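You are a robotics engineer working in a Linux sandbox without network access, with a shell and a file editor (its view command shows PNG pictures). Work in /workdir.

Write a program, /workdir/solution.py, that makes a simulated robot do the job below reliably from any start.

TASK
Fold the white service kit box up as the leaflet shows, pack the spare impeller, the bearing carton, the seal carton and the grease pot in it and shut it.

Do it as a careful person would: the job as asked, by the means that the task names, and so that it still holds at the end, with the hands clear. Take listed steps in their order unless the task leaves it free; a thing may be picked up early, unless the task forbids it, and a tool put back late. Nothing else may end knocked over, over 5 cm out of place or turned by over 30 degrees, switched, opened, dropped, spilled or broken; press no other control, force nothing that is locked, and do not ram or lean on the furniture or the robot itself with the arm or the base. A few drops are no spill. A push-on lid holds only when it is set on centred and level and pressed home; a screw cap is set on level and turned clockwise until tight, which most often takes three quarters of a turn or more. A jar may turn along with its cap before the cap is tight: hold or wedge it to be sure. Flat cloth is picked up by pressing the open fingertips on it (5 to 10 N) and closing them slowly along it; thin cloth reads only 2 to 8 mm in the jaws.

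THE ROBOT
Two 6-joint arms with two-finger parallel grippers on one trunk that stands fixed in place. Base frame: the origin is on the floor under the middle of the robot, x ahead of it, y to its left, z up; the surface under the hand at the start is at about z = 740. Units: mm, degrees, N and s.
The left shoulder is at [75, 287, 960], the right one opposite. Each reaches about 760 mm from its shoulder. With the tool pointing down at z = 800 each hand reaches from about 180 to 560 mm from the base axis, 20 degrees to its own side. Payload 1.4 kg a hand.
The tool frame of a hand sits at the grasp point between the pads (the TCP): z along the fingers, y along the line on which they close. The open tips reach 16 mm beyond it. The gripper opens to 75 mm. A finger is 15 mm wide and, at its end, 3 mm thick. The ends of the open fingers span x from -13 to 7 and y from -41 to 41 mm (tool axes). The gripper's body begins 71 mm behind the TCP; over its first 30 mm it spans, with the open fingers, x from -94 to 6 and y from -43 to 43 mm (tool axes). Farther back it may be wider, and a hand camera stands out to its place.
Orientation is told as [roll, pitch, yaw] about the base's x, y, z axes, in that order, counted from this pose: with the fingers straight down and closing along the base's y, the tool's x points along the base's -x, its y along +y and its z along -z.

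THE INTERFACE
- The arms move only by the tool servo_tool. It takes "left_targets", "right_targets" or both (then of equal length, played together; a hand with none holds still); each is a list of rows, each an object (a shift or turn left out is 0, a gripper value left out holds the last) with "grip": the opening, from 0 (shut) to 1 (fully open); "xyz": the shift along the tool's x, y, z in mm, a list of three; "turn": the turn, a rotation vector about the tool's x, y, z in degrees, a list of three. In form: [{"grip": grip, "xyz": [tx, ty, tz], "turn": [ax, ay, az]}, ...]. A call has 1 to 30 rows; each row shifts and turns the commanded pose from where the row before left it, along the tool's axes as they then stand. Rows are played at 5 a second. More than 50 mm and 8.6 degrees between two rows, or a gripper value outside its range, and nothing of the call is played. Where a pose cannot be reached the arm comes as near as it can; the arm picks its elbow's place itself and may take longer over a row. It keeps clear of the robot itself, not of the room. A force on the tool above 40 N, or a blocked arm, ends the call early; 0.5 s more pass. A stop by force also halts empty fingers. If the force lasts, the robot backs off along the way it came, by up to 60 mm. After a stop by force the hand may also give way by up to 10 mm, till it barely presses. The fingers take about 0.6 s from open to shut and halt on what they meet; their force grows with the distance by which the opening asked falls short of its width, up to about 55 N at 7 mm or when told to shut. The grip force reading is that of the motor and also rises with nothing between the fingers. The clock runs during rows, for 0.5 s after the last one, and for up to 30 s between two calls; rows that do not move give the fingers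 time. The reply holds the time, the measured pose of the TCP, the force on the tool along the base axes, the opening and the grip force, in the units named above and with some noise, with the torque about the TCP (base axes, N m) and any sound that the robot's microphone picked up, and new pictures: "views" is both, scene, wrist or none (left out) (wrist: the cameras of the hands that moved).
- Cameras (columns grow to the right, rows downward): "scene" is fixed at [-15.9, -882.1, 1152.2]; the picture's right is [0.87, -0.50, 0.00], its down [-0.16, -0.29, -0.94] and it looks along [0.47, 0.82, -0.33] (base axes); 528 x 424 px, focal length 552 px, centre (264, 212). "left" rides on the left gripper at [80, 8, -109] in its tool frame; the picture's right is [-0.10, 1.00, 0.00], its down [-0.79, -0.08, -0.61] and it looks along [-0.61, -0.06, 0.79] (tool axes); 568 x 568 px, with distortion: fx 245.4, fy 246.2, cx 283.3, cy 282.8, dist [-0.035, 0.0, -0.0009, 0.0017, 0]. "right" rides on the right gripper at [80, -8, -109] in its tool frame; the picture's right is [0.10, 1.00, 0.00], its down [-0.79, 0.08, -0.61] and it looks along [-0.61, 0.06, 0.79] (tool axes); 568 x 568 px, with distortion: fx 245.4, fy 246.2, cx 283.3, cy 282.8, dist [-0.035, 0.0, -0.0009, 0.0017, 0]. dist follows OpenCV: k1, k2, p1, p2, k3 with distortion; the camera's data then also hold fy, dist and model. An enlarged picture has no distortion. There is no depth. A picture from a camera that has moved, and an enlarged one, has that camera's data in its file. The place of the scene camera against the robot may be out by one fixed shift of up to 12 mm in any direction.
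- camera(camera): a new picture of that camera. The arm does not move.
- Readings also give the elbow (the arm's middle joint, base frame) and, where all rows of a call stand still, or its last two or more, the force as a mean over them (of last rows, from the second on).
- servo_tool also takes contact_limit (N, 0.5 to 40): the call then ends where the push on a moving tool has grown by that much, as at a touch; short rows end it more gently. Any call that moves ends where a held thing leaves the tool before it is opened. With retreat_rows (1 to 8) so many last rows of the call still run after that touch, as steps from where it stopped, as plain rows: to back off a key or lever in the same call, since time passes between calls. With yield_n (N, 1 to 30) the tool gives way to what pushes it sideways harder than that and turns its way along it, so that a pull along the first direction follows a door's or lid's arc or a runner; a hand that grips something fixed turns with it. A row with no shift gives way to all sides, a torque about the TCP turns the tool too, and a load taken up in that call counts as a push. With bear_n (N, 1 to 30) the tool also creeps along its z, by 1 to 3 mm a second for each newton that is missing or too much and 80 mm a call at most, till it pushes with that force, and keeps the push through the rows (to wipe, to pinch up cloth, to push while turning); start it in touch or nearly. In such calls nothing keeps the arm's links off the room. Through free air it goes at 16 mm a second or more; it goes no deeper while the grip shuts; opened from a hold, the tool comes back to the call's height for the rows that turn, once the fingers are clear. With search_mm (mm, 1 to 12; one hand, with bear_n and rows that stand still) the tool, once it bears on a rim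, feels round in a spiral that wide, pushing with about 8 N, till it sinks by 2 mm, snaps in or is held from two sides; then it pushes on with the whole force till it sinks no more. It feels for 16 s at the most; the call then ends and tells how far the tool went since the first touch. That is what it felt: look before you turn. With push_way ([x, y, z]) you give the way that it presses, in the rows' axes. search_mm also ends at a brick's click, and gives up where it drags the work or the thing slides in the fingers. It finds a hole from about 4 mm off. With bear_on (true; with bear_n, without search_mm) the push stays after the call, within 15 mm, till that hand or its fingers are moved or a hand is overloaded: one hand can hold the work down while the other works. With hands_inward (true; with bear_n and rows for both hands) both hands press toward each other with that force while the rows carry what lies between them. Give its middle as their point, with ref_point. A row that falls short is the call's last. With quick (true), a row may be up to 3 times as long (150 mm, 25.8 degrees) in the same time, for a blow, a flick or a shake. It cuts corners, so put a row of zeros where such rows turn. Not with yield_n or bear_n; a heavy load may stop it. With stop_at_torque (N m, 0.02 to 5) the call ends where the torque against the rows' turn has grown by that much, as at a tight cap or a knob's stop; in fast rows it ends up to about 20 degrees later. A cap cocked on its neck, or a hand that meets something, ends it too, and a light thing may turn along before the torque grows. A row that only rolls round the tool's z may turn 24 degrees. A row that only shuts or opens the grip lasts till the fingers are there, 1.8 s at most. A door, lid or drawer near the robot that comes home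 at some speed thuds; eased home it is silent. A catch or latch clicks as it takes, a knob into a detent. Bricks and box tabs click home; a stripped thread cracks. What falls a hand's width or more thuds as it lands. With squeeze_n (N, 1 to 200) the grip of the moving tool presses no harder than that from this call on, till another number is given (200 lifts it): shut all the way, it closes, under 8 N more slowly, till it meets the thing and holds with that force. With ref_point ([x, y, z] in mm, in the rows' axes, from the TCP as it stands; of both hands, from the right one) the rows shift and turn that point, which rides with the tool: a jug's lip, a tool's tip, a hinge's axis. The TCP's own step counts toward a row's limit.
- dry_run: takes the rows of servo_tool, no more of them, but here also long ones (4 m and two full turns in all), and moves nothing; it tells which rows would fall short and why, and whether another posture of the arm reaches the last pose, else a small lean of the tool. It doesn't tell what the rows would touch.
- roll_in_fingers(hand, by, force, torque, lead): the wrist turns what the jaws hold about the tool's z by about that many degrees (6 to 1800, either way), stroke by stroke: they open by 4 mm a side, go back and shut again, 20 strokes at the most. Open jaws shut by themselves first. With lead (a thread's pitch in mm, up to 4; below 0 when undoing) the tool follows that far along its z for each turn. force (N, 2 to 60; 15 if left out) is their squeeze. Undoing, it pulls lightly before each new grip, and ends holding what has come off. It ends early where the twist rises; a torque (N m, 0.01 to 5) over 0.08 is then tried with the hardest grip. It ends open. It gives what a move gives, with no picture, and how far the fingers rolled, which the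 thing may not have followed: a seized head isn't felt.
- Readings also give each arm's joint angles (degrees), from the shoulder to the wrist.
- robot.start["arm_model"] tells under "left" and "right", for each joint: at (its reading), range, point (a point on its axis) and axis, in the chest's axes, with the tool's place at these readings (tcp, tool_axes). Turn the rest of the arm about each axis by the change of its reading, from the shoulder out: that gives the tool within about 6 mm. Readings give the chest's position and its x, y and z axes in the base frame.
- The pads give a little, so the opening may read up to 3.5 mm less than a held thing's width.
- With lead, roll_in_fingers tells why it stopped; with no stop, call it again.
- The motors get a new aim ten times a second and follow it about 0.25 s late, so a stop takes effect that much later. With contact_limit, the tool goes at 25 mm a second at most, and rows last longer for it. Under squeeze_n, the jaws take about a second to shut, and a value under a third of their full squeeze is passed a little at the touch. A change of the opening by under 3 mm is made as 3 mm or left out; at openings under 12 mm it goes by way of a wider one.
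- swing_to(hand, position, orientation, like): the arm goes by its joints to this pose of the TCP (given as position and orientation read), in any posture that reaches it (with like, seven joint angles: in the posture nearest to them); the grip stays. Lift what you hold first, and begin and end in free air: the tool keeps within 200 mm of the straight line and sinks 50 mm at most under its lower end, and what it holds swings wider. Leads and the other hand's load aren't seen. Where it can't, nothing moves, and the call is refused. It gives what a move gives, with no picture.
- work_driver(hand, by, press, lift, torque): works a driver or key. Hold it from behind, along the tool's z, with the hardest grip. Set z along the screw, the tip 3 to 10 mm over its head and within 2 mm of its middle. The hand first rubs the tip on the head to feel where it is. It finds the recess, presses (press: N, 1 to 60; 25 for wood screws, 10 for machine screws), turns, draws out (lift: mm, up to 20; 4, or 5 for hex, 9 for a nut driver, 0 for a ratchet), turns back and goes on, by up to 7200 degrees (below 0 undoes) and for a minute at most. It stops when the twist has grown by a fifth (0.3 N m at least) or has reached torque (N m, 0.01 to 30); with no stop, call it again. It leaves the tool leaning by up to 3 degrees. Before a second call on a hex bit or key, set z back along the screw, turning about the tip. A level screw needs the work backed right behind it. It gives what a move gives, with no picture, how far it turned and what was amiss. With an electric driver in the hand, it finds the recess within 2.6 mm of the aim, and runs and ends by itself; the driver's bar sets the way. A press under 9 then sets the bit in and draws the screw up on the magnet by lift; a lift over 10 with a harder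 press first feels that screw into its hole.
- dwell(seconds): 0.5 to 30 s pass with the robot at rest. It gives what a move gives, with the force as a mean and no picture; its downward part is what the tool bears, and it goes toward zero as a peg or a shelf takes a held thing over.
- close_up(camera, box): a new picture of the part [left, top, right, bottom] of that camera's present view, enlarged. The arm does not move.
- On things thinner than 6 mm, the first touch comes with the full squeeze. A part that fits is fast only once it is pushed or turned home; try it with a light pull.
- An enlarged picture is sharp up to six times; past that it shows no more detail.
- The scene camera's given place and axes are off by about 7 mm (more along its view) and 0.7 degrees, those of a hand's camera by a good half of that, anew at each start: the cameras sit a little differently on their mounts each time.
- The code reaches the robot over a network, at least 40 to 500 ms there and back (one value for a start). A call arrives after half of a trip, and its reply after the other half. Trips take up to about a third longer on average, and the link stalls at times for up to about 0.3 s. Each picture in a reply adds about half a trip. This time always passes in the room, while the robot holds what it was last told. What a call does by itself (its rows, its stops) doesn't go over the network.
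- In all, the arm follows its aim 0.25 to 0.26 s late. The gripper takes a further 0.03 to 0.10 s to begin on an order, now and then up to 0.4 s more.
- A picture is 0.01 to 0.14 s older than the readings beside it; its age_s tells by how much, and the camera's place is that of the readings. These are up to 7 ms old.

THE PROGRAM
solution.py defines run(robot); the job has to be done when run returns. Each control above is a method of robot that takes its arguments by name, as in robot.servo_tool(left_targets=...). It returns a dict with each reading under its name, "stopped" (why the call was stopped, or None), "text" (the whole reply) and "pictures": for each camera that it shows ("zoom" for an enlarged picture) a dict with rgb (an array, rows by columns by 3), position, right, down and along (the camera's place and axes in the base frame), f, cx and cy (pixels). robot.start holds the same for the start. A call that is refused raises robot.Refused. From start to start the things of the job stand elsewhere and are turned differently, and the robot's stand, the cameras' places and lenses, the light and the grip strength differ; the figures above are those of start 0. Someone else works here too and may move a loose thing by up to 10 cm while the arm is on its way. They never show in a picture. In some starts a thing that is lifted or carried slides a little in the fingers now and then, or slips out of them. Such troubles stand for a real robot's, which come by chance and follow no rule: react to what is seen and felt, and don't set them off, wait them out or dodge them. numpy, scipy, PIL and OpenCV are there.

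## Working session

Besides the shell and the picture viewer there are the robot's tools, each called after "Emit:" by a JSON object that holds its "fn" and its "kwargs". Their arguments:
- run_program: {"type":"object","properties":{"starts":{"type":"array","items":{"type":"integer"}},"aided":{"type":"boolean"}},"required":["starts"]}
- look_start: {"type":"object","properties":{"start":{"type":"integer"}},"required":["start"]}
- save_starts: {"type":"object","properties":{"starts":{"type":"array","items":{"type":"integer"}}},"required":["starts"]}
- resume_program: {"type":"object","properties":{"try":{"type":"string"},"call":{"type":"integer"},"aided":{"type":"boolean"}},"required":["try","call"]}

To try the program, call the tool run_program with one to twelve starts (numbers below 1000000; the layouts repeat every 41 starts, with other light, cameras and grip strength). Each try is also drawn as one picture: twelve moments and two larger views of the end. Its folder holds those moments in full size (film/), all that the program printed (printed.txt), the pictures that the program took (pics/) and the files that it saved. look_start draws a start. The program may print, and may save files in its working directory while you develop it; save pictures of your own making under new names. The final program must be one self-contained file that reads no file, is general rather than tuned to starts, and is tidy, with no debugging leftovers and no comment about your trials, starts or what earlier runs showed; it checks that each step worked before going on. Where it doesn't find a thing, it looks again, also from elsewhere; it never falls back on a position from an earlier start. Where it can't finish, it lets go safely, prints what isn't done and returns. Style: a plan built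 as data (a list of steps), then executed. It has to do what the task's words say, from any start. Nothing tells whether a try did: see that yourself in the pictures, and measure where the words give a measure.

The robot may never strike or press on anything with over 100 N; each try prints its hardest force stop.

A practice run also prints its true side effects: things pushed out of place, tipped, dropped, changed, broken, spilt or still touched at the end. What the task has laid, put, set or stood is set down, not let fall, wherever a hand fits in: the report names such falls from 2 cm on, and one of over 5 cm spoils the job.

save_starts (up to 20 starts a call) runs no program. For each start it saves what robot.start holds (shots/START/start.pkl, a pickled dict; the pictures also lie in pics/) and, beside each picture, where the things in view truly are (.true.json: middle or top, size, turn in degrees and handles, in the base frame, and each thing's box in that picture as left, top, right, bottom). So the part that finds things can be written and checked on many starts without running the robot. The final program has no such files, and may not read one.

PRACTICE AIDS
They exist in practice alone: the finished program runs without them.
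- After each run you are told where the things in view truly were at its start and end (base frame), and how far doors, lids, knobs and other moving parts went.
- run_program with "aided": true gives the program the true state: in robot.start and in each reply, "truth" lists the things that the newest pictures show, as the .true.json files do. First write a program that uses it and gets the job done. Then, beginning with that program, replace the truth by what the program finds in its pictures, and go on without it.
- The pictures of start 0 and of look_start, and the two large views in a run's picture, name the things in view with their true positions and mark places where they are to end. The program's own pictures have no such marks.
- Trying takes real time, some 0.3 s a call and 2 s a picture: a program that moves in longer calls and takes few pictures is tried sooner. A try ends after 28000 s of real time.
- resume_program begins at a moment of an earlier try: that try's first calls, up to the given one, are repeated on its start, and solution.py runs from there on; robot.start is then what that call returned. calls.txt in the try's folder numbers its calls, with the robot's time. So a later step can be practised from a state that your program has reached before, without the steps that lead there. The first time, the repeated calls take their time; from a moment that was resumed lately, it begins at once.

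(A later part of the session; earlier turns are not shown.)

```bash
cd /workdir; cat src/p3_motion.py
```

```text
# --------------------------------------------------------------------------- moving

@dataclass
class Aim:
    """A wish for one hand: its point `at` (tool frame) is at p and exerts this force and torque."""
    p: np.ndarray
    axes: np.ndarray
    opening: float
    at: np.ndarray = field(default_factory=lambda: TIP * Z)
    force: np.ndarray = field(default_factory=lambda: np.zeros(3))
    torque: np.ndarray = field(default_factory=lambda: np.zeros(3))
    bite: float = 0.0       # the fingers are told to close this much farther than `opening`
    shape: dict = field(default_factory=dict)       # the creases' angles expected by then

    @property
    def tcp(self):
        return self.p - self.axes @ self.at

    def shifted(self, by):
        return replace(self, p=self.p + by)

    def eased(self):
        return replace(self, force=np.zeros(3), torque=np.zeros(3))

    def backed(self, by):
        """The same pose drawn back along the fingers, without force."""
        return self.eased().shifted(-by * self.axes[:, 2])

    def toward(self, other, share):
        def mix(name):
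            return getattr(self, name) + (getattr(other, name) - getattr(self, name)) * share
        axes = self.axes @ spin(rotvec(self.axes.T @ other.axes) * share)
        return Aim(mix("p"), axes, mix("opening"), mix("at"), mix("force"), mix("torque"), mix("bite"))


def other(hand):
    return HANDS[1 - HANDS.index(hand)]


def soft_min(margins):
    return -6 * np.log(np.exp(-np.fromiter(margins, float) / 6).sum())


class Rig:
    """The robot with what is believed about it: moves are wished in true coordinates."""

    def __init__(self, robot):
        self.robot, self.reply, self.belief = robot, robot.start, Belief()
        self.command, self.wished, self.heading, self.aim, self.grip = {}, {}, {}, {}, {}
        self.adrift = set()     # hands whose commanded pose is known only roughly
        for hand in HANDS:
            self.forget_command(hand)
            self.grip[hand] = FULL_OPENING

    @property
    def box(self):
        return self.belief.box

    # readings

    def read_pose(self, hand):
        angles = Rotation.from_euler("xyz", self.reply[hand + "_orientation"], degrees=True)
        return np.array(self.reply[hand + "_position"], float), angles.as_matrix() @ DOWN

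    def opening(self, hand):
        return self.reply[hand + "_gripper_width"]

    def felt(self, hand):
        """The force with which the tool pushes on its surroundings."""
        return -np.array(self.reply[hand + "_wrist_force"], float)

    def link_angles(self, hand):
        """The joint readings corrected for flex and backlash."""
        q = joints_for(hand, *self.read_pose(hand))
        links, lead = chain(hand, q), joints_for(hand, *self.command[hand]) - q
        band = friction(links)[0]
        load = weight_torque(links) - (lead - np.clip(lead, -band, band)) * STIFFNESS
        return q + FLEX * load - BACKLASH * np.clip(lead / 0.3, -1, 1)

    def pose(self, hand):
        return self.belief.true_pose(hand, self.link_angles(hand))

    def where(self, hand, at=None):
        p, axes = self.pose(hand)
        return p + axes @ (self.aim[hand].at if at is None else at)

    def here(self, hand):
        """An aim for the pose that the hand has now, without any force."""
        return Aim(self.where(hand), self.pose(hand)[1], self.opening(hand), self.aim[hand].at, bite=self.aim[hand].bite)

    def capsules(self, hand):
        return arm_capsules(hand, self.link_angles(hand) + self.belief.x[SLOT[hand]][:6], self.opening(hand))

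    # pictures

    def view(self, camera, window=None, picture=None):
        """A picture with its true camera pose, the link angles and the camera's stated mount."""
        if picture is None and window is None:
            picture = self.robot.camera(camera=camera)["pictures"][camera]
        elif picture is None:
            picture = self.robot.close_up(camera=camera, box=[int(c) for c in window])["pictures"]["zoom"]
        view = View(picture)
        view.hidden = [np.concatenate(part) for part in zip(*map(self.capsules, HANDS))]
        p, axes = (np.zeros(3), np.eye(3)) if camera == "scene" else self.read_pose(camera)
        q = None if camera == "scene" else self.link_angles(camera)
        mount = axes.T @ (view.eye - p), axes.T @ view.axes
        view.eye, view.axes = self.belief.camera(camera, q, mount, self.belief.x)
        return view, q, mount

    def look(self, camera, sweep=(), window=None):
        """Take a picture and fit the box to it."""
        view, q, mount = self.view(camera, window)
        return self.belief.see_box(camera, view, q, mount, sweep)

    def look_at_fingers(self, hand):
        view, _, mount = self.view(hand, (170, 130, 400, 360))
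        return self.belief.see_fingers(hand, view, mount)

    # commands

    def forget_command(self, hand):
        """The robot has made the measured pose the commanded one."""
        self.command[hand] = self.read_pose(hand)
        self.wished[hand], self.heading[hand] = joints_for(hand, *self.command[hand]), np.zeros(6)
        bite = self.aim[hand].bite if hand in self.aim else 0
        p, axes = self.pose(hand)
        self.aim[hand] = Aim(p + axes[:, 2] * TIP, axes, self.opening(hand), bite=bite)

    def posture(self, hand, aim):
        """The link angles for an aim, their chain, and the joint torques that its push takes."""
        q = self.belief.link_angles(hand, aim.tcp, aim.axes)
        links = chain(hand, q)
        return q, links, cross(links[2], aim.p - links[3]) @ aim.force / 1000 + links[2] @ aim.torque

    def command_for(self, hand, aim):
        """The pose to command so that the soft, sticky joints bring the tool to the aim."""
        q, links, push = self.posture(hand, aim)
        self.heading[hand] = np.clip(self.heading[hand] + (q - self.wished[hand]) / 0.15, -1, 1)
        self.wished[hand] = q
        band, bias = friction(links)
        lead = band * self.heading[hand] - bias + push / STIFFNESS
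        q = q - FLEX * (weight_torque(links) - push) + BACKLASH * np.clip(lead / 0.3, -1, 1) + lead
        if joint_room(q) < -3:
            raise Trouble(f"the {hand} arm can't reach {aim.p.round()}")
        return chain(hand, np.clip(q, LIMITS[:, 0] + 0.3, LIMITS[:, 1] - 0.3))[:2]

    def move(self, paths, step=10.0, swing=4.0, rest=0, rows_per_call=30, **options):
        """Lead hands through lists of aims, with at most `step` mm and `swing` degrees to a row."""
        saved = dict(self.wished), dict(self.heading)
        poses = {hand: [] for hand in paths}
        last = dict(self.aim)
        try:
            for stage in zip(*paths.values()):
                count = 1
                for hand, aim in zip(paths, stage):
                    before = last[hand]
                    count = max(count, norm(aim.tcp - before.tcp) / step, norm(aim.force - before.force) / 4,
                                norm(rotvec(before.axes.T @ aim.axes)) / swing, abs(aim.opening - before.opening) / 25)
                count = int(np.ceil(count - 1e-3))
                for hand, aim in zip(paths, stage):
                    between = [last[hand].toward(aim, k / count) for k in range(1, count + 1)]
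                    poses[hand] += [(*self.command_for(hand, a), max(a.opening - a.bite, 0)) for a in between]
                    last[hand] = aim
        except Trouble:
            self.wished, self.heading = saved
            raise
        self.aim = last
        self.play({hand: path + path[-1:] * rest for hand, path in poses.items()}, rows_per_call, **options)

    def play(self, poses, rows_per_call, **options):
        """Send commanded poses as rows, split where they lie too far apart."""
        rows = {hand: [] for hand in poses}
        for stage in zip(*poses.values()):
            steps = {hand: (p - self.command[hand][0], rotvec(self.command[hand][1].T @ axes))
                     for hand, (p, axes, _) in zip(poses, stage)}
            count = int(max(max(norm(shift) / 49, norm(angle) / 8.5) for shift, angle in steps.values())) + 1
            for hand, (p, axes, grip) in zip(poses, stage):
                (shift, angle), now = steps[hand], self.command[hand][1]
                for _ in range(count):
                    row = {"xyz": (now.T @ shift / count).tolist(), "turn": (angle / count).tolist()}
                    if abs(grip - self.grip[hand]) > 0.05:
                        row["grip"], self.grip[hand] = float(np.clip(grip / FULL_OPENING, 0, 1)), grip
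                    rows[hand].append(row)
                    now = now @ spin(angle / count)
                self.command[hand] = p, axes
        for first in range(0, len(rows[hand]), rows_per_call):
            targets = {hand + "_targets": part[first:first + rows_per_call] for hand, part in rows.items()}
            self.reply = self.robot.servo_tool(**targets, **options)
            short = "short" in self.reply["text"]
            if self.reply["stopped"] or short:
                for hand in poses if short else HANDS:
                    self.forget_command(hand)
                    self.adrift.add(hand)
                    self.grip[hand] = -1
                raise Trouble(self.reply["stopped"] or "a move fell short")

    def go(self, hand, *aims, **options):
        self.move({hand: list(aims)}, **options)

    def land(self, aims):
        """Set fingertips down lightly at their aims, then press where they have come to rest."""
        self.move({hand: [aim.eased().shifted(10 * Z)] for hand, aim in aims.items()}, step=15)
        self.move({hand: [replace(aim.eased(), force=-2 * Z)] for hand, aim in aims.items()}, step=4, rest=1)
        off = {hand: self.where(hand) - aim.p for hand, aim in aims.items()}
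        self.move({hand: [aim.shifted(off[hand])] for hand, aim in aims.items()})
        return off

    def follow(self, hand, aims, limit, settle=2):
        """Go from aim to aim against a springy load, adding up to `limit` N where the tool trails."""
        extra = np.zeros(3)
        for k, aim in enumerate(aims + aims[-1:] * settle):
            miss = aim.p - self.where(hand, aim.at)
            if k >= len(aims) and norm(miss) < 2.5:
                break
            self.go(hand, replace(aim, force=aim.force + extra))
            _, _, joints, at = self.posture(hand, aim)[1]
            levers = cross(joints, aim.p - at)
            give = np.radians(levers.T @ (levers / STIFFNESS[:, None])) / 1000
            extra += 0.7 * np.linalg.solve(give, aim.p - self.where(hand))
            extra *= min(1, limit / (norm(extra) + 1e-6))

    # travel through free air

    def room(self, hand, q, opening, others, box):
        """How far the arm at these angles keeps from the robot, the table, the box and the leaflet."""
        segments, radii = arm_capsules(hand, q, opening)
        points, sizes = beads(segments, radii)
        return min(body_room(segments, radii), arm_room((segments, radii), others) - 10,
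                   (points[:, 2] - sizes).min() - TABLE - 10, (leaflet_room(points) - sizes).min() + 20,
                   (box.distance(points) - sizes).min(), 4 * joint_room(q) + 10)

    def route(self, hand, start, goal, opening):
        """Joint angles that lead from start to goal clear of everything."""
        others, box = self.capsules(other(hand)), self.box
        ends = [self.room(hand, q, opening, others, box) - 2 for q in (start, goal)]

        def clear(a, b):
            for share in np.linspace(0, 1, int(abs(b - a).max() / 2.5) + 2):
                q = a + (b - a) * share
                need = min(22, *(max(room, -15) + abs(q - end).max() * 0.6 for room, end in zip(ends, (start, goal))))
                if self.room(hand, q, opening, others, box) < need:
                    return False
            return True

        def raised(q, by):
            p, axes = chain(hand, q)[:2]
            return np.clip(joints_for(hand, p + by * Z, axes), LIMITS[:, 0] + 5, LIMITS[:, 1] - 5)

        if clear(start, goal):
            return [start, goal]
        random = np.random.default_rng(0)
        for attempt in range(150):
            lift, scatter = (30, 70, 120, 180)[attempt % 4], min(attempt // 4, 6) * np.array([4, 2, 2, 4, 4, 6])
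            path = [start] + [raised(q + random.normal(size=6) * scatter, lift) for q in (start, goal)] + [goal]
            if all(clear(a, b) for a, b in zip(path, path[1:])):
                return path
        raise Trouble(f"no free way for the {hand} arm")

    def travel(self, hand, aim):
        """Go to an aim through free air."""
        offsets = self.belief.x[SLOT[hand]][:6]
        if hand in self.adrift:
            self.forget_command(hand)
            self.reply = self.robot.swing_to(hand=hand, position=self.reply[hand + "_position"],
                                             orientation=self.reply[hand + "_orientation"])
            self.adrift.discard(hand)
        start, goal = (self.belief.link_angles(hand, a.tcp, a.axes) for a in (self.aim[hand], aim))
        path = self.route(hand, start + offsets, goal + offsets, max(aim.opening, self.opening(hand)))
        aims = []
        for a, b in zip(path, path[1:]):
            count = int(abs(b - a).max() / 5) + 1
            for k in range(1, count + 1):
                p, axes = self.belief.true_pose(hand, a + (b - a) * k / count - offsets)
                aims.append(replace(aim, p=p + axes @ aim.at, axes=axes))
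        self.go(hand, *aims[:-1], aims[-1].toward(aim, 1), step=45, swing=8, rest=1)

    def park(self, hand):
        self.travel(hand, Aim(np.array([290, -400.0 * side_of(hand), 930]), turn(Z, -15 * side_of(hand)) @ DOWN, FULL_OPENING))

    def approach(self, hand, aim, sweep=None):
        """Travel to an aim; the other arm first makes way if it stands in the room needed."""
        sweep = self.sweep(hand, [aim]) if sweep is None else sweep
        if arm_room(sweep, self.capsules(other(hand))) < 35:
            self.park(other(hand))
        try:
            self.travel(hand, aim)
        except Trouble:
            self.park(other(hand))
            self.travel(hand, aim)

    # choosing among the ways to do a thing

    def sweep(self, hand, aims):
        """The capsules that an arm fills at these aims, both truly and as commanded."""
        parts = []
        for aim in aims:
            q, _, push = self.posture(hand, aim)
            parts += [arm_capsules(hand, q + lead, aim.opening) for lead in (self.belief.x[SLOT[hand]][:6], push / STIFFNESS)]
        return [np.concatenate(part) for part in zip(*parts)]

    def margins(self, hand, aim, box):
        """By how much an aim keeps from each limit, in about comparable units."""
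        q, _, push = self.posture(hand, aim)
        commanded = q + 1.1 * push / STIFFNESS
        margins = {"joints": min(joint_room(q), joint_room(commanded))}
        if margins["joints"] > 0:
            segments, radii = arm_capsules(hand, q + self.belief.x[SLOT[hand]][:6], aim.opening)
            points, sizes = beads(segments, radii)
            shaft = (points - aim.tcp) @ aim.axes[:, 2] < -12
            margins.update(
                load=40 * (1 - abs(push) / MOST_TORQUE).min(),
                body=min(body_room(segments, radii), body_room(*arm_capsules(hand, commanded, aim.opening))) / 1.5,
                leaflet=(leaflet_room(points) - sizes).min() / 1.5,
                table=2 * ((points[:, 2] - sizes)[shaft].min() - TABLE),
                card=6 + 2 * (box.distance(points[shaft]) - sizes[shaft]).min())
        return margins

    def rank(self, path, ways, hands=HANDS, keep=1):
        """The best of the ways to call path(box, *way), as (score, hand, way, aims, margins)."""
        box, shapes, best = self.box, {}, []
        for way in ways:
            aims = path(box, *way)
            for hand in hands:
                least = {}
                for aim in aims:
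                    key = tuple(aim.shape.items())
                    if key not in shapes:
                        shapes[key] = box.folded(aim.shape)
                    for name, margin in self.margins(hand, aim, shapes[key]).items():
                        least[name] = min(margin, least.get(name, np.inf))
                    score = soft_min(least.values())
                    if min(least.values()) <= 0 or (len(best) == keep and score <= best[-1][0]):
                        break
                else:
                    best = sorted(best + [(score, hand, way, aims, least)], key=lambda entry: -entry[0])[:keep]
        return best

    def choose(self, path, ways, hands=HANDS):
        """The hand and the way that suit a one-handed move best."""
        best = self.rank(path, ways, hands)
        if not best:
            raise Trouble("neither arm can do that where the box lies")
        return best[0][1:3]

    def choose_pair(self, path, ways, helping, helps, margin):
        """The best hand and way for a move, and the best way for the other hand to help."""
        ways, helps, best = list(ways), list(helps), (-np.inf,)
        for hand in HANDS:
            workers = self.rank(path, ways, [hand], keep=12)
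            helpers = self.rank(helping, helps, [other(hand)], keep=len(helps)) if workers else []
            sweeps = {}
            for score, _, way, aims, _ in workers:
                sweep = self.sweep(hand, aims)
                for k, helper in enumerate(helpers):
                    if soft_min([score, helper[0]]) < best[0] + 0.5:
                        break
                    joint = margin(aims, helper[3])
                    if joint <= 0 or soft_min([score, helper[0], joint]) < best[0] + 0.5:
                        continue
                    if k not in sweeps:
                        sweeps[k] = self.sweep(other(hand), helper[3])
                    gap = arm_room(sweep, sweeps[k])
                    if gap > 6:
                        best = max(best, (soft_min([score, helper[0], joint, gap / 2]), hand, way, helper[2]))
        if len(best) == 1:
            raise Trouble("the arms can't do that together where the box lies")
        return best[1:]
```

```bash
cd /workdir; cat src/p4_folding.py; cat dev/dv.py; cat dev/build.py dev/lg dev/lp dev/mont.py dev/off.py
```

```text
# --------------------------------------------------------------------------- folding

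CREASE_MOMENT = 1.35e-3     # N m for each mm of a crease's length, once it yields
CREASE_YIELD, CREASE_SET = 10.0, 0.56


def rest_after(angle):
    """The angle to which a crease springs back from this one."""
    return CREASE_SET * max(angle - CREASE_YIELD, 0)


def crease_moment(name, rest, angle):
    """The moment that holds a crease at an angle, N m."""
    share = np.clip((angle - rest) / (rest / CREASE_SET + CREASE_YIELD - rest), 0, 1)
    return CREASE_MOMENT * norm(PANEL[name].corners[1] - PANEL[name].corners[0]) * share


def crease_frame(box, name, along):
    """A point on a crease, the ways out to the panel when flat, along the crease and up."""
    panel = PANEL[name]
    out, axis, up = (box.way(way, panel.parent) for way in (panel.out, panel.axis, Z))
    return box.point(panel.hinge, panel.parent) + axis * along, out, axis, up


def edge_spots(name):
    """Places along a crease from which the panel's far edge is straight ahead."""
    panel = PANEL[name]
    offsets = panel.corners - panel.hinge
    ends = offsets[offsets @ panel.out > panel.width - 0.5] @ panel.axis
    shares = (0.4, 0.6) if name == "inner wall" else (0.2, 0.5, 0.8)
    return [ends.min() + np.ptp(ends) * share for share in shares]


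def rolled(out, up, roll, flip, lean):
    """Tool axes that close across a crease, with the hand's top rolled inward and leaned along it."""
    y, z = flip * (out * cosd(roll) + up * sind(roll)), out * sind(roll) - up * cosd(roll)
    return np.c_[cross(y, z), y, z] @ turn(Y, lean)


def lowest_x(axes):
    """The x of the fingertips' end that comes lowest."""
    return 0.5 - 5.5 * np.clip(axes[2, 0] * 10, -1, 1)


def pressing(spots, force, against=np.zeros(3), shape=None):
    """The path and its variants for shut fingers that press the card down at one of these spots."""
    def path(box, spot, heading, ahead, aside):
        axes = tool_axes(np.array([ahead, aside, -1]), turn(Z, heading) @ X)
        aim = Aim(box.point([*spot, CARD]), axes, 0, np.array([lowest_x(axes), 0, TIP]), against - force * Z, shape=shape or {})
        return [aim, aim.eased().shifted(60 * Z)]
    return path, product(spots, range(0, 360, 45), (-0.2, 0.1, 0.4), (-0.6, -0.3, 0, 0.3, 0.6))


def twist(work, hold):
    """A margin against the box turning on the table between a push and the hand that holds it."""
    return min(25 * (1 - abs(cross(aim.p - hold[0].p, aim.force)[2]) / (28 * -hold[0].force[2])) for aim in work)


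class Hold:
    """While it lasts, the helping hand presses the card down, and the working hand is at its first aim."""

    def __init__(self, rig, path, ways, helping, helps):
        self.rig, self.path, self.helping = rig, path, helping
        self.hand, self.way, self.help = rig.choose_pair(path, ways, helping, helps, twist)

    def __enter__(self):
        rig, helper = self.rig, other(self.hand)
        aims = self.path(rig.box, *self.way)
        rig.approach(self.hand, aims[0])
        rig.look(self.hand)
        press, above = self.helping(rig.box, *self.help)
        rig.travel(helper, above)
        rig.land({helper: press})
        rig.belief.nudged(1.5, 0.4)
        rig.look(self.hand)
        return self

    def __exit__(self, *trouble):
        rig, helper = self.rig, other(self.hand)
        rig.belief.nudged(3, 0.8)
        rig.go(helper, rig.aim[helper].eased(), rig.aim[helper].eased().shifted(70 * Z), step=20)


def observe(rig, hand, angles):
    """Look at creases that should have come to rest at about these angles."""
    for name, angle in angles.items():
        rig.belief.expect(name, angle, 25)
    rig.look(hand, sweep=list(angles))


def lift_edge(rig, name, enough=24):
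    """Start a fold: one fingertip presses inside the crease, the other squeezes the edge, the hand rolls."""
    crease = "wall top" if name == "inner wall" else name
    width = (PANEL[name].hinge - PANEL[crease].hinge) @ PANEL[name].out + PANEL[name].width

    def straddle(box, along, flip, roll, press=0.0, lift=0.0, squeeze=False):
        hinge, out, _, up = crease_frame(box, crease, along)
        inside = FULL_OPENING - 7 - width * cosd(min(box.angle(crease), 20))
        axes, opening = rolled(out, up, roll, flip, 0), FULL_OPENING - (9 + roll / 6) * squeeze
        force = lift * (up * cosd(roll) - out * sind(roll))
        inward = 6 * squeeze * np.clip(1.3 - roll / 30, 0, 1)
        tip = np.array([lowest_x(axes), -flip * (opening / 2 + np.clip(1.5 + roll / 3, 0, 3)), TIP])
        return Aim(hinge - out * inside + up * CARD / 2, axes, opening, tip, force - press * up - inward * out,
                   cross(flip * axes[:, 1] * opening / 1000, force), 26 * squeeze)

    def path(box, *way):
        return [straddle(box, *way, 28, 19, 4, True), straddle(box, *way, -3, 20, 0, True), straddle(box, *way, -3).shifted(35 * Z)]

    def at(*state):
        return straddle(box, *way, *state).shifted(off)

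    hand, way = rig.choose(path, product(edge_spots(name), (1, -1)))
    rig.approach(hand, path(rig.box, *way)[-1], rig.sweep(hand, path(rig.box, *way)))
    rig.look(hand)
    for _ in range(3):
        box = rig.box
        roll = 20 if box.angle(crease) < 4 else 28
        off = rig.land({hand: straddle(box, *way, -3.5, 20)})[hand]
        rig.go(hand, at(-3.5, 20, -1, True), rest=3, squeeze_n=7)
        rig.go(hand, at(-3.5, 20, -1, True), rest=3, squeeze_n=13)
        rig.go(hand, at(3, 20, 5, True), swing=1.5)
        for a in np.linspace(3, roll, 4)[1:]:
            rig.go(hand, at(a, 20, 4.5, True), swing=0.8)
        rig.go(hand, at(roll / 4, 14, 0, True), at(roll / 4, 8), at(roll / 4).shifted(8 * Z), at(-3).shifted(40 * Z), rest=1)
        rig.belief.nudged(4, 1)
        observe(rig, hand, {crease: box.angle(crease) + 8})
        if rig.box.angle(crease) >= enough:
            return rig.go(hand, at(-3).shifted(75 * Z), step=25, squeeze_n=200)
    rig.go(hand, at(-3).shifted(75 * Z), step=25, squeeze_n=200)


def raise_edge(rig, name, angle, tip=None, thrust=10):
    """Start a fold: the pad of an open finger thrusts against the edge of `tip` and carries it up."""
    tip = tip or name
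    width = (PANEL[tip].hinge - PANEL[name].hinge) @ PANEL[name].out + PANEL[tip].width

    def touch(box, along, flip, skew, a, onward=0.0, thrust=0.0, lead=0.0):
        hinge, out, _, up = crease_frame(box, name, along)
        axes = rolled(out, up, 0.2 * a - 5, flip, 0) @ turn(Z, skew)
        pad = np.array([0.5, flip * FULL_OPENING / 2, TIP - min(width * sind(box.angle(name)) + CARD / 2, 10)])
        force = onward * (up * cosd(a) - out * sind(a)) - thrust * (out * cosd(a) + up * sind(a))
        return Aim(hinge + width * (out * cosd(a + lead) + up * sind(a + lead)), axes, FULL_OPENING, pad, force, shape={name: a})

    def path(box, *way):
        rest = box.angle(name)
        beside = touch(box, *way, rest).shifted(7 * box.way(PANEL[name].out, PANEL[name].parent))
        return [beside.shifted(40 * Z), beside, *[touch(box, *way, a, need, thrust) for a in (rest, angle)]]

    need = crease_moment(name, 0, 90) / width * 1000
    out = rig.box.way(PANEL[name].out)
    with Hold(rig, path, product(edge_spots(tip), (1, -1), (0, -12, 12)), *pressing(behind(name), 22, 0.35 * thrust * out)) as hold:
        hand, way, box = hold.hand, hold.way, rig.box
        rest, beside = box.angle(name), path(box, *way)[1]
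        rig.go(hand, beside.shifted(8 * Z))
        rig.go(hand, replace(beside, force=-1.5 * Z), step=4, rest=1)
        rig.go(hand, touch(box, *way, rest, -1.5, 2), rest=1)
        rig.go(hand, touch(box, *way, rest, -1, thrust))
        low, a, extra = rig.where(hand)[2] - width * sind(rest), rest, 0.0
        for _ in range(25):
            aim = touch(box, *way, a, need + extra, thrust * min(1, (110 - a) / 80), 300 / width)
            rig.go(hand, aim, step=3)
            before, a = a, np.degrees(np.arcsin(np.clip((rig.where(hand)[2] - low) / width, 0, 1)))
            extra += 0.6 * (a - before < 120 / width)
            if a > angle or (touch(box, *way, a).p - rig.where(hand)) @ out > 25:
                break
        rig.go(hand, rig.here(hand).shifted(5 * out), path(box, *way)[0].shifted(30 * Z))
    observe(rig, hand, {name: rest_after(a)})


def behind(name):
    """Places on a panel's parent that lie behind its crease."""
    panel, parent = PANEL[name], PANEL[PANEL[name].parent]
    spots = [panel.hinge - panel.out * back + panel.axis * along for back in (50, 90, 130) for along in range(-60, 61, 30)]
    return [tuple(spot[:2]) for spot in spots if (spot @ parent.normals.T < (parent.corners * parent.normals).sum(1) - 14).all()]


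def pushing(hinge, out, up, width, angle, roll, flip, lean, moment, depth=12):
    """Shut fingers that touch a panel's outside near its edge and push it round its crease."""
    axes = rolled(out, up, roll, flip, lean)
    radial, onward = out * cosd(angle) + up * sind(angle), up * cosd(angle) - out * sind(angle)
    fingers, across = out * sind(roll) - up * cosd(roll), flip * axes[:, 1]
    edge = hinge + radial * width - onward * CARD / 2
    if angle < 90 + roll:       # the edge lies against the fingers' flank
        p, reach = edge + fingers * depth + across * 4.5, width
    else:
        p, reach = edge - radial * depth * 0.8 - onward * (1 + 3.5 * cosd(angle - 90 - roll)), width - depth * 0.8
    return Aim(p, axes, 0, np.array([lowest_x(axes), 0, TIP]), onward * moment / reach * 1000)


def fold_over(rig, name, angle, spots):
    """Push a lifted panel over to an angle while the other hand holds its parent down."""
    def path(box, along, flip, lean, roll):
        hinge, out, _, up = crease_frame(box, name, along)
        rest = box.angle(name)

        def at(a):
            aim = pushing(hinge, out, up, PANEL[name].width, a, roll * min(a / 90, 1), flip, lean, crease_moment(name, rest, a))
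            return replace(aim, shape={name: a})
        beside = at(rest).shifted(9 * out)
        pushes = [at(a) for a in np.linspace(rest + 6, angle, 9)]
        back = [at(a) for a in np.linspace(angle, rest_after(angle), 4)[1:]]
        away = back[-1].eased().shifted(8 * out)
        return [beside.shifted(50 * Z), beside, *pushes, *[aim.eased() for aim in back], away.shifted(70 * Z)]

    ways = product(edge_spots(name), (1, -1), (-25, 0, 25, 45), (0, 20))
    with Hold(rig, path, ways, *pressing(spots, 17)) as hold:
        hand, aims = hold.hand, path(rig.box, *hold.way)
        rig.go(hand, *aims[:2])
        rig.follow(hand, aims[2:-4], limit=5)
        rig.go(hand, *aims[-4:], step=15)
    observe(rig, hand, {name: rest_after(angle)})


def twist_ear(rig, name, spots):
    """Pinch an ear from above and turn it round its crease while the other hand holds the base."""
    ear, side, last = PANEL[name], PANEL[name].parent, 145

    def path(box, flip, upright, lean, ahead):
        rest = box.angle(name)

        def at(a, opening=CARD):
            shape = {side: upright, name: a}
            bent = box.folded(shape)
            out, top = bent.way(ear.out, name), bent.way(PANEL[side].out, name)
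            pinch = bent.point(ear.hinge + ear.out * (32 if flip < 0 else 36) + PANEL[side].out * 2, name)
            axes = tool_axes(-top * cosd(lean) + out * sind(lean), flip * out)
            torque = bent.way(ear.axis, name) * crease_moment(name, rest, a) * (opening == CARD)
            return Aim(pinch, axes, opening, torque=torque, bite=9 * (opening == CARD), shape=shape)
        first, final = replace(at(rest + ahead, 70), shape={}), at(rest_after(last), 30)
        return [first.backed(45), first, *[at(a) for a in np.linspace(rest + ahead, last, 6)],
                at(rest_after(last)).eased(), final, final.backed(45)]

    ways = product((1, -1), (70, 85), (-20, 0, 20), (0, 25))
    with Hold(rig, path, ways, *pressing(spots, 12)) as hold:
        hand, aims = hold.hand, path(rig.box, *hold.way)
        rig.go(hand, *aims[:2])
        rig.go(hand, aims[2], rest=3, squeeze_n=30)
        rig.go(hand, *aims[3:-3], swing=7, rest=1)
        rig.go(hand, *aims[-3:], swing=8, step=15, squeeze_n=200)
    observe(rig, hand, {name: rest_after(last), side: rig.box.angle(side)})


def drag(rig, goal, spots, force=12):
    """Slide the box over the table, pressing it down with both hands."""
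    start = rig.box.place
    change = np.array(goal) - start
    change[2] = (change[2] + 180) % 360 - 180
    count = int(max(norm(change[:2]) / 20, abs(change[2]) / 5)) + 1

    def path(box, spot, heading, ahead, aside, count=1):
        axes = tool_axes(np.array([ahead, aside, -1]), turn(Z, heading) @ X)
        points = [Box(start + change * share, box.angles).point([*spot, CARD]) for share in np.linspace(0, 1, count + 1)]
        pull = unit(points[1] - points[0]) * 0.42 * force
        aims = [Aim(p, axes, 0, np.array([lowest_x(axes), 0, TIP]), pull - force * Z) for p in points]
        return [aims[0].eased().shifted(40 * Z), *aims, aims[-1].eased().shifted(40 * Z)]

    ways = [list(product(part, range(0, 360, 90), (-0.2, 0.1, 0.4, 0.7), (-0.4, 0, 0.4))) for part in spots]
    hand, *chosen = rig.choose_pair(path, ways[0], path, ways[1], lambda *_: 99)
    paths = {h: path(rig.box, *way, count) for h, way in zip((hand, other(hand)), chosen)}
    rig.approach(hand, paths[hand][0])
    rig.travel(other(hand), paths[other(hand)][0])
    rig.move({h: [aims[1].eased(), replace(aims[1], force=-force * Z), *aims[1:-1]] for h, aims in paths.items()}, step=8, rest=2)
    spots = [rig.where(h) for h in paths]
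    rig.move({h: [rig.here(h), rig.here(h).shifted(60 * Z)] for h in paths}, step=20)
    before = [aims[1].p for aims in paths.values()]
    turned = atand(*(spots[1] - spots[0])[1::-1]) - atand(*(before[1] - before[0])[1::-1])
    middle = np.mean(spots, 0) + turn(Z, turned) @ (rig.box.origin - np.mean(before, 0))
    rig.belief.x[PLACE] = *middle[:2], start[2] + (turned + 180) % 360 - 180
    rig.belief.nudged(4 + 0.15 * norm(change[:2]), 2 + 0.15 * abs(change[2]))
    for h in paths:
        rig.look(h)
"""development helpers: counting robot, checkpoints, truth printing, overlays"""
import sys,pickle,os; sys.path.insert(0,'/workdir/dev')
from core import *
import core
np.set_printoptions(precision=1,suppress=True,linewidth=170)
SH={'':'box','right side':'RS','left side':'LS','right front ear':'RFE','left front ear':'LFE','right back ear':'RBE','left back ear':'LBE','front wall':'FW','wall top':'WT','inner wall':'IW','back wall':'BW','lid':'LID','lid flap':'FL','right lid wing':'RW','left lid wing':'LW'}
PN={'RS':'right side','LS':'left side','RFE':'right front ear','LFE':'left front ear','RBE':'right back ear','LBE':'left back ear','FW':'front wall','WT':'wall top','IW':'inner wall','BW':'back wall','LID':'lid','FL':'flap','RW':'right wing','LW':'left wing'}
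def angles(r):
    o={}
    for t in r.get('truth',[]):
        n=t['name'][22:]
        if t['name'].startswith('white') and n in SH: o[SH[n]]=t['now'] if 'now' in t else (*[int(c) for c in t['centre']],int(t['yaw']),t['tilt'])
    return o
class Count:
    def __init__(s,robot,n=0): s._r=robot; s.n=n; s.start=robot.start; s.Refused=robot.Refused; s.last=robot.start; s.shown={}
    def __getattr__(s,k):
        f=getattr(s._r,k)
        def g(**kw):
            s.n+=1; r=f(**kw); s.last=r
            if r.get('stopped') or (k=='servo_tool' and 'short' in r['text']): print('ODD',s.n,r.get('stopped'),[l for l in r['text'].split('\n') if 'short' in l])
            snd=[l for l in r.get('text','').split('\n') if any(w in l for w in ('click','thud','crack','sound','heard'))]
            if snd: print('SOUND',s.n,snd)
            return r
        return g
def show(rig,only=None):
    a=angles(rig.robot.last); old=rig.robot.shown; o=' '.join(f'{k}={v}'.replace(' ','') if k=='box' else f'{k}={v:.0f}' for k,v in sorted(a.items()) if (v!=old.get(k) if k=='box' else abs(v-old.get(k,0))>.9))
    old.update({k:v for k,v in a.items() if k=='box' or abs(v-old.get(k,0))>.9}); return o
def rep(rig,tag,h=None):
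    s=''
    if h: s=f'{rig.box.local(rig.where(h)).round()} e{(rig.box.axes.T@(rig.where(h)-rig.aim[h].p)).round()} F{(rig.box.axes.T@rig.felt(h)).round()} w{rig.opening(h):.0f}'
    print(tag,' '.join(s.replace('.','').split()),show(rig))
def save(rig,name):
    d={k:v for k,v in rig.__dict__.items() if k!='robot'}; d['reply']={k:v for k,v in rig.reply.items() if k!='pictures'}
    pickle.dump((rig.robot.n,d),open(f'/workdir/dev/ck/{name}.pkl','wb')); print('CK',name,os.path.basename(os.getcwd()),'call',rig.robot.n,'t',rig.reply['time'])
def load(robot,name):
    n,d=pickle.load(open(f'/workdir/dev/ck/{name}.pkl','rb')); rig=Rig.__new__(Rig); rig.__dict__=d; rig.robot=Count(robot,n)
    for a in rig.aim.values(): a.__dict__.setdefault('shape',{})
    return rig
def fresh(robot):
    rig=Rig(Count(robot)); t=[t for t in robot.start['truth'] if t['name']=='white service kit box'][0]; rig.belief.x[PLACE]=*t['centre'][:2],t['yaw']; return rig
def snap(rig,c=(0,0,30),half=60):
    if not hasattr(rig,'sc'): rig.sc=rig.view('scene')[0]; rig.sc.rgb=None
    u=rig.sc.project(rig.box.point(c)); x0=np.clip(u[0]-half*1.245,0,528-2.49*half); y0=np.clip(u[1]-half,0,424-2*half)
    rig.robot.close_up(camera='scene',box=[int(x0),int(y0),int(x0+2.49*half),int(y0+2*half)])
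_see=Belief.see_box; NV=[0]
def see(self,name,view,q,mount,sweep=()):
    r=_see(self,name,view,q,mount,sweep); im=cv2.resize(np.clip(view.rgb[...,::-1],0,255).astype(np.uint8),None,fx=1.5,fy=1.5)
    if hasattr(view,'marks'):
        for u,g in zip(view.project(view.marks[0]),view.marks[1]): cv2.circle(im,tuple(int(c*1.5+.75) for c in u),1,(0,200,0) if g else (0,0,255),-1)
    os.makedirs('fit',exist_ok=True); NV[0]+=1; cv2.imwrite(f'fit/{NV[0]:03d}_{name}{"" if r else "_X"}.jpg',im); return r
Belief.see_box=see
def park(rig,h): rig.travel(h,Aim(np.array([290,-400.*side_of(h),930]),turn(Z,-15*side_of(h))@DOWN,75))
def calibrate(rig,h):
    s=side_of(h); c=rig.box.point([0,30,0])
    for k,(az,tilt,roll,d) in enumerate(((0,10,0,40),(-60,25,20,-10),(60,25,-25,20),(0,40,0,30),(80,15,25,-20))):
        out=unit((c-shoulder(h))*[1,1,0]); R=turn(cross(out,Z),tilt)@turn(out,roll*s)@tool_axes(-Z,turn(Z,az*s)@-out)
        rig.travel(h,Aim(c-out*(d+30)+Z*100,R,75))
        if k==0: rig.look_at_fingers(h)
        if not rig.look(h): print('look failed',h,k)
def straddle(B,name,along,d,phi,w,sgn,lean=0,press=0,lift=0,z=0,clamp=False):
    """inner fingertip d inside the crease of `name`, hand rolled inward by phi; sgn=+1: tool y points outward"""
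    P=PANELS[INDEX[name]]; o,a,n=(B.way(v,P.parent) for v in (P.out,P.axis,Z)); h=B.point(P.hinge,P.parent)+a*along+n*1.5
    y=o*cosd(phi)+n*sind(phi); zt=o*sind(phi)-n*cosd(phi); R=np.c_[cross(sgn*y,zt),sgn*y,zt]@turn(Y,lean)
    x=0.5+np.clip(-np.sign(R[2,0])*abs(lean),-5.5,5.5)
    at=np.array([x,-sgn*(w/2+np.clip(1.5+phi/3,0,3)),TIP]); F=-zt*lift
    return Aim(h-o*d+n*z,R,w,at,-n*press+F,cross(y*w/1000,F),clamp)
def best_sgn(rig,h,f):
    return max((1,-1),key=lambda s:min(joint_room(rig.belief.link_angles(h,a.tcp,a.axes)) for a in f(s)))
def compliance(rig,h):
    L=chain(h,rig.wished[h]); J=cross(L[2],rig.aim[h].p-L[3])
    return J.T@(J/STIFFNESS[:,None])/1000*np.pi/180
def lead(rig,h,aim,extra,cap=25,gain=0.8,**k):
    rig.go(h,replace(aim,force=aim.force+extra),**k); e=aim.p-rig.where(h)
    extra=extra+gain*np.linalg.solve(compliance(rig,h),e); return extra*min(1,cap/max(norm(extra),1e-6))
import itertools
def margins(rig,h,a,box=None,others=None):
    q=rig.belief.link_angles(h,a.tcp,a.axes); L=chain(h,q); push=cross(L[2],a.p-L[3])@a.force/1000+L[2]@a.torque
    c=q+push/STIFFNESS*1.1; off=rig.belief.x[SLOT[h]][:6]
    m={'joint':min(joint_room(q),joint_room(c)),'lag':(72-norm(chain(h,c)[0]-L[0]))/2}
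    if m['joint']<-10: return m
    sc,rad=arm_capsules(h,c,a.opening); seg,rad=arm_capsules(h,q+off,a.opening); m['body']=min(body_room(sc,rad),body_room(seg,rad))/1.5
    pts=(seg[:,0]+(seg[:,1]-seg[:,0])*np.linspace(0,1,5)[:,None,None]).reshape(-1,3); r=np.tile(rad,5); far=(pts-a.tcp)@a.axes[:,2]<-12
    m['table']=(pts[far,2]-r[far]).min()-TABLE
    m['leaf']=(np.maximum(np.maximum(0.9*(575+0.45*(pts[:,2]-TABLE)-pts[:,0]),pts[:,2]-1020),abs(pts[:,1])-380)-r).min()/1.5
    if box is not None: m['card']=(box.distance(pts[far])-r[far]).min()*2
    if others is not None: m['arm']=min((segment_gaps(s,others[0])-rad[:,None]-others[1]).min() for s in (seg,sc))/2
    return m
def pick(rig,cands,others=None,tag=''):
    """cands: iterable of (key,hand,[(aim,box)])"""
    best=None
    for key,h,path in cands:
        M={}
        for a,b in path:
            for k,v in margins(rig,h,a,b,others).items(): M[k]=min(M.get(k,99),v)
            s=-8*np.log(sum(np.exp(-v/8) for v in M.values()))
            if best and s<best[0]: break
        else: best=s,key,h,path,M
    print('pick',tag,best[1],best[2],{k:int(v) for k,v in best[4].items() if v<12}); return best[1:4]
def swept(rig,h,aims):
    S=[]
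    for a in aims:
        q=rig.belief.link_angles(h,a.tcp,a.axes); L=chain(h,q); push=cross(L[2],a.p-L[3])@a.force/1000
        S+=[arm_capsules(h,q,a.opening),arm_capsules(h,q+push/STIFFNESS,a.opening)]
    return [np.concatenate(p) for p in zip(*S)]
def holder(rig,g,spots,F,others,box=None):
    def c():
        for sp,az,tx,ty in itertools.product(spots,range(0,360,45),(-.2,0,.2,.4),(-.2,0,.2,.4)):
            yield (sp,az,tx,ty),g,[(Aim(rig.box.point([*sp,3]),tool_axes([tx,ty*side_of(g),-1],turn(Z,az)@X),0,force=-F*Z),box or rig.box)]
    return pick(rig,c(),others,'hold')[2][0][0]
def press(rig,g,a):
    b=replace(a,force=0*Z); rig.travel(g,b.shifted(60*Z)); rig.go(g,b,a)
def unpress(rig,g):
    b=replace(rig.aim[g],force=0*Z); rig.go(g,b,b.shifted(70*Z),step=20)
def cmp(rig,tag=''):
    """belief against truth, with a fresh scene picture for the truth"""
    rig.robot.camera(camera='scene'); a=angles(rig.robot.last); B=rig.box; old=rig.robot.shown; o=[]
    for k,v in sorted(a.items()):
        if k=='box': o.append('d(%.0f,%.0f,%.1f)'%(B.place[0]-v[0],B.place[1]-v[1],(B.place[2]-v[3]+180)%360-180)+f'@{v[0]},{v[1]},{v[3]}'+(f' tilt{v[4]}' if v[4] else '')); continue
        b=B.angle(PN[k])
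        if abs(v-old.get(k,0))>1.5 or abs(b-v)>5: o.append(f'{k}={v:.0f}/{b:.0f}'); old[k]=v
    print(f't{rig.reply["time"]:.0f}',tag,*o)
def do(rig,f,*a,**k):
    f(rig,*a,**k); cmp(rig,f.__name__+' '+(a[0] if a and isinstance(a[0],str) else ''))
BASE=[(u,v) for u in (-35,0,35) for v in (-55,55)]
LID=[(u,v) for u in (-30,30) for v in (170,200)]
EARH=[(0,v) for v in (-120,-50,50,120)]
DRAG=[[(u,v) for u in (-50,0,50) for v in (-120,-50)],[(u,v) for u in (-50,0,50) for v in (160,220)]]
_play=Rig.play; LAST={}
def play(self,poses,rows_per_call,**o):
    try: _play(self,poses,rows_per_call,**o)
    finally:
        if isinstance(self.robot,Count):
            B=self.box; s=f'{self.robot.n} {sys._getframe(3 if sys._getframe(2).f_code.co_name=="go" else 2).f_code.co_name[:9]}'
            for h in poses:
                a=self.aim[h]; p,R=self.pose(h); f=lambda v:','.join(f'{c:.0f}' for c in v)
                s+=f' {h[0]}@{f(B.local(self.where(h)))} e{f(B.axes.T@(self.where(h)-a.p))} r{f(B.axes.T@rotvec(R@a.axes.T))} F{f(B.axes.T@self.felt(h))} w{self.opening(h):.0f}/{self.reply[h+"_finger_force"]:.0f}'
            for k,v in angles(self.robot.last).items():
                if k=='box':
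                    if k not in LAST or max(abs(np.subtract(v,LAST[k])))>1.5: s+=f' box{f(v)}'; LAST[k]=v
                elif abs(v-LAST.get(k,0))>1.2: s+=f' {k}={v:.0f}'; LAST[k]=v
            pickle.dump((self.robot.n,{h:(poses[h][-1][:2],self.read_pose(h),self.felt(h),self.reply[h+'_ft_torque'],self.heading[h].copy(),self.aim[h].force) for h in poses},self.reply['stopped']),open('raw.pkl','ab'))
            open('log.txt','a').write(s.replace('-0,','0,').replace('-0 ','0 ')+'\n')
Rig.play=play
_cp=Rig.choose_pair; _ch=Rig.choose
def cp(self,*a): r=_cp(self,*a); open('log.txt','a').write(f'  pair {r}\n'.replace('np.float64','')); return r
def ch(self,*a): r=_ch(self,*a); open('log.txt','a').write(f'  choose {r}\n'.replace('np.float64','')); return r
Rig.choose_pair=cp; Rig.choose=ch

_ob=core.observe; CHEAT=True
def ob(rig,hand,ang):
    if CHEAT:
        rig.robot.camera(camera='scene')
        for k,v in angles(rig.robot.last).items():
            if k=='box': rig.belief.x[PLACE]=*v[:2],v[3]; rig.belief.nudged(2,1)
            else: rig.belief.expect(PN[k],v,.5)
        rig.look(hand); return
    _ob(rig,hand,ang); open('log.txt','a').write('  seen '+' '.join(f'{k}={rig.box.angle(k):.0f}' for k in ang)+'\n')
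core.observe=ob
def steps(rig,*plan):
    for f,*a in plan:
        try:
            if isinstance(f,str): save(rig,f)
            else: do(rig,f,*a)
        except Trouble as t:
            print('TROUBLE',f.__name__,a[:1],t); return False
    return True
import glob,sys
def source(): return ''.join(open(f).read() for f in sorted(glob.glob('/workdir/src/p*.py')))
if __name__=='__main__':
    open('/workdir/dev/core.py','w').write(source())
#!/bin/bash
# usage: lg [run prefix] ; prints log without travel lines
d=$(ls -d /workdir/runs/${1:-0}* | tail -1); grep -v " travel " $d/log.txt
#!/bin/bash
# compact P log
/workdir/dev/lg $1 | grep -v " land " | sed -E 's/^[0-9]+ [a-z_]+ //; s/ r-?[0-9]+,-?[0-9]+,-?[0-9]+//; s/[lr]@[-0-9,]+ e[-0-9,]+ //' | tr '\n' '|' | sed 's/|  /\n/g'
import sys,glob,cv2,numpy as np
run=sorted(glob.glob('/workdir/runs/*'))[-1] if len(sys.argv)<2 or sys.argv[1]=='-' else glob.glob(f'/workdir/runs/{sys.argv[1]}*')[0]
pat=sys.argv[2] if len(sys.argv)>2 else 'zoom'
f=sorted(x for p in pat.split(',') for x in glob.glob(f'{run}/pics/*{p}*.png'))
if len(sys.argv)>3: f=eval('f['+sys.argv[3]+']') if ':' in sys.argv[3] else [f[int(i)] for i in sys.argv[3].split(',')]
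w=int(sys.argv[4]) if len(sys.argv)>4 else 400; nc=min(len(f),max(1,1600//w))
ims=[]
for x in f:
    a=cv2.imread(x); s=min(w/a.shape[1],w*.85/a.shape[0]); a=cv2.resize(a,None,fx=s,fy=s,interpolation=cv2.INTER_AREA); c=np.zeros((int(w*.85)+1,w,3),np.uint8); c[:a.shape[0],:a.shape[1]]=a; cv2.putText(c,x.split('/')[-1][:-4],(3,14),0,.45,(0,255,255)); ims.append(c)
ims+=[ims[0]*0]*(-len(ims)%nc)
cv2.imwrite('/workdir/view/a.png',np.vstack([np.hstack(ims[i:i+nc]) for i in range(0,len(ims),nc)])); print(run,len(f))
"""offline rig for feasibility scans"""
import sys; sys.path.insert(0,'/workdir/dev')
from core import *
import core,pickle,time
np.set_printoptions(precision=1,suppress=True,linewidth=170)
class Done(Exception): pass
class FakeRobot:
    start=pickle.load(open('/workdir/shots/0/start.pkl','rb'))
class OffRig(Rig):
    def choose(s,path,ways,hands=HANDS):
        b=s.rank(path,ways,hands); raise Done((b[0][0],b[0][1],b[0][2],b[0][4]) if b else None)
    def choose_pair(s,path,ways,helping,helps,m):
        try: h,w,hp=Rig.choose_pair(s,path,ways,helping,helps,m)
        except Trouble: raise Done(None)
        a=s.rank(path,[w],[h])[0]; b=s.rank(helping,[hp],[other(h)])[0]; gap=arm_room(s.sweep(h,a[3]),s.sweep(other(h),b[3]))
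        raise Done((soft_min([a[0],b[0],gap/2]),h,(w,hp),{**a[4],**{'H'+k:v for k,v in b[4].items()},'gap':gap/2,'twist':m(a[3],b[3])}))
def probe(place,angles,f,*args):
    rig=OffRig(FakeRobot); rig.belief.x[PLACE]=place
    for k,v in angles.items(): rig.belief.expect(k,v,1)
    try: f(rig,*args)
    except Done as d: return d.args[0]
def brief(r):
    if r is None: return 'X'
    k=min(r[3],key=r[3].get); return f'{r[1][0]}{r[3][k]:.0f}{k[:3]}'
def diag(place,angles,f,*args):
    """best way with negative margins allowed, and where it is worst"""
    class D(OffRig):
        def one(s,path,ways,hands):
            out=[]
            for hand in hands:
                best=None
                for w in ways:
                    aims=path(s.box,*w); ms=[s.margins(hand,a,s.box.folded(a.shape)) for a in aims]
                    least={}
                    for i,m in enumerate(ms):
                        for k,v in m.items():
                            if v<least.get(k,(99,))[0]: least[k]=(round(v),i)
                    sc=soft_min(v[0] for v in least.values())
                    if best is None or sc>best[0]: best=(round(sc),hand[0],tuple(round(c) if np.isscalar(c) and abs(c)>=1 else c for c in w),{k:v for k,v in least.items() if v[0]<10})
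                out.append(best)
            return out
        def choose(s,path,ways,hands=HANDS): raise Done(s.one(path,list(ways),hands))
        def choose_pair(s,path,ways,helping,helps,m): raise Done(s.one(path,list(ways),HANDS)+['H']+s.one(helping,list(helps)[::3],HANDS))
    rig=D(FakeRobot); rig.belief.x[PLACE]=place
    for k,v in angles.items(): rig.belief.expect(k,v,1)
    try: f(rig,*args)
    except Done as d: print(args[0] if args else f.__name__,*d.args[0])
```

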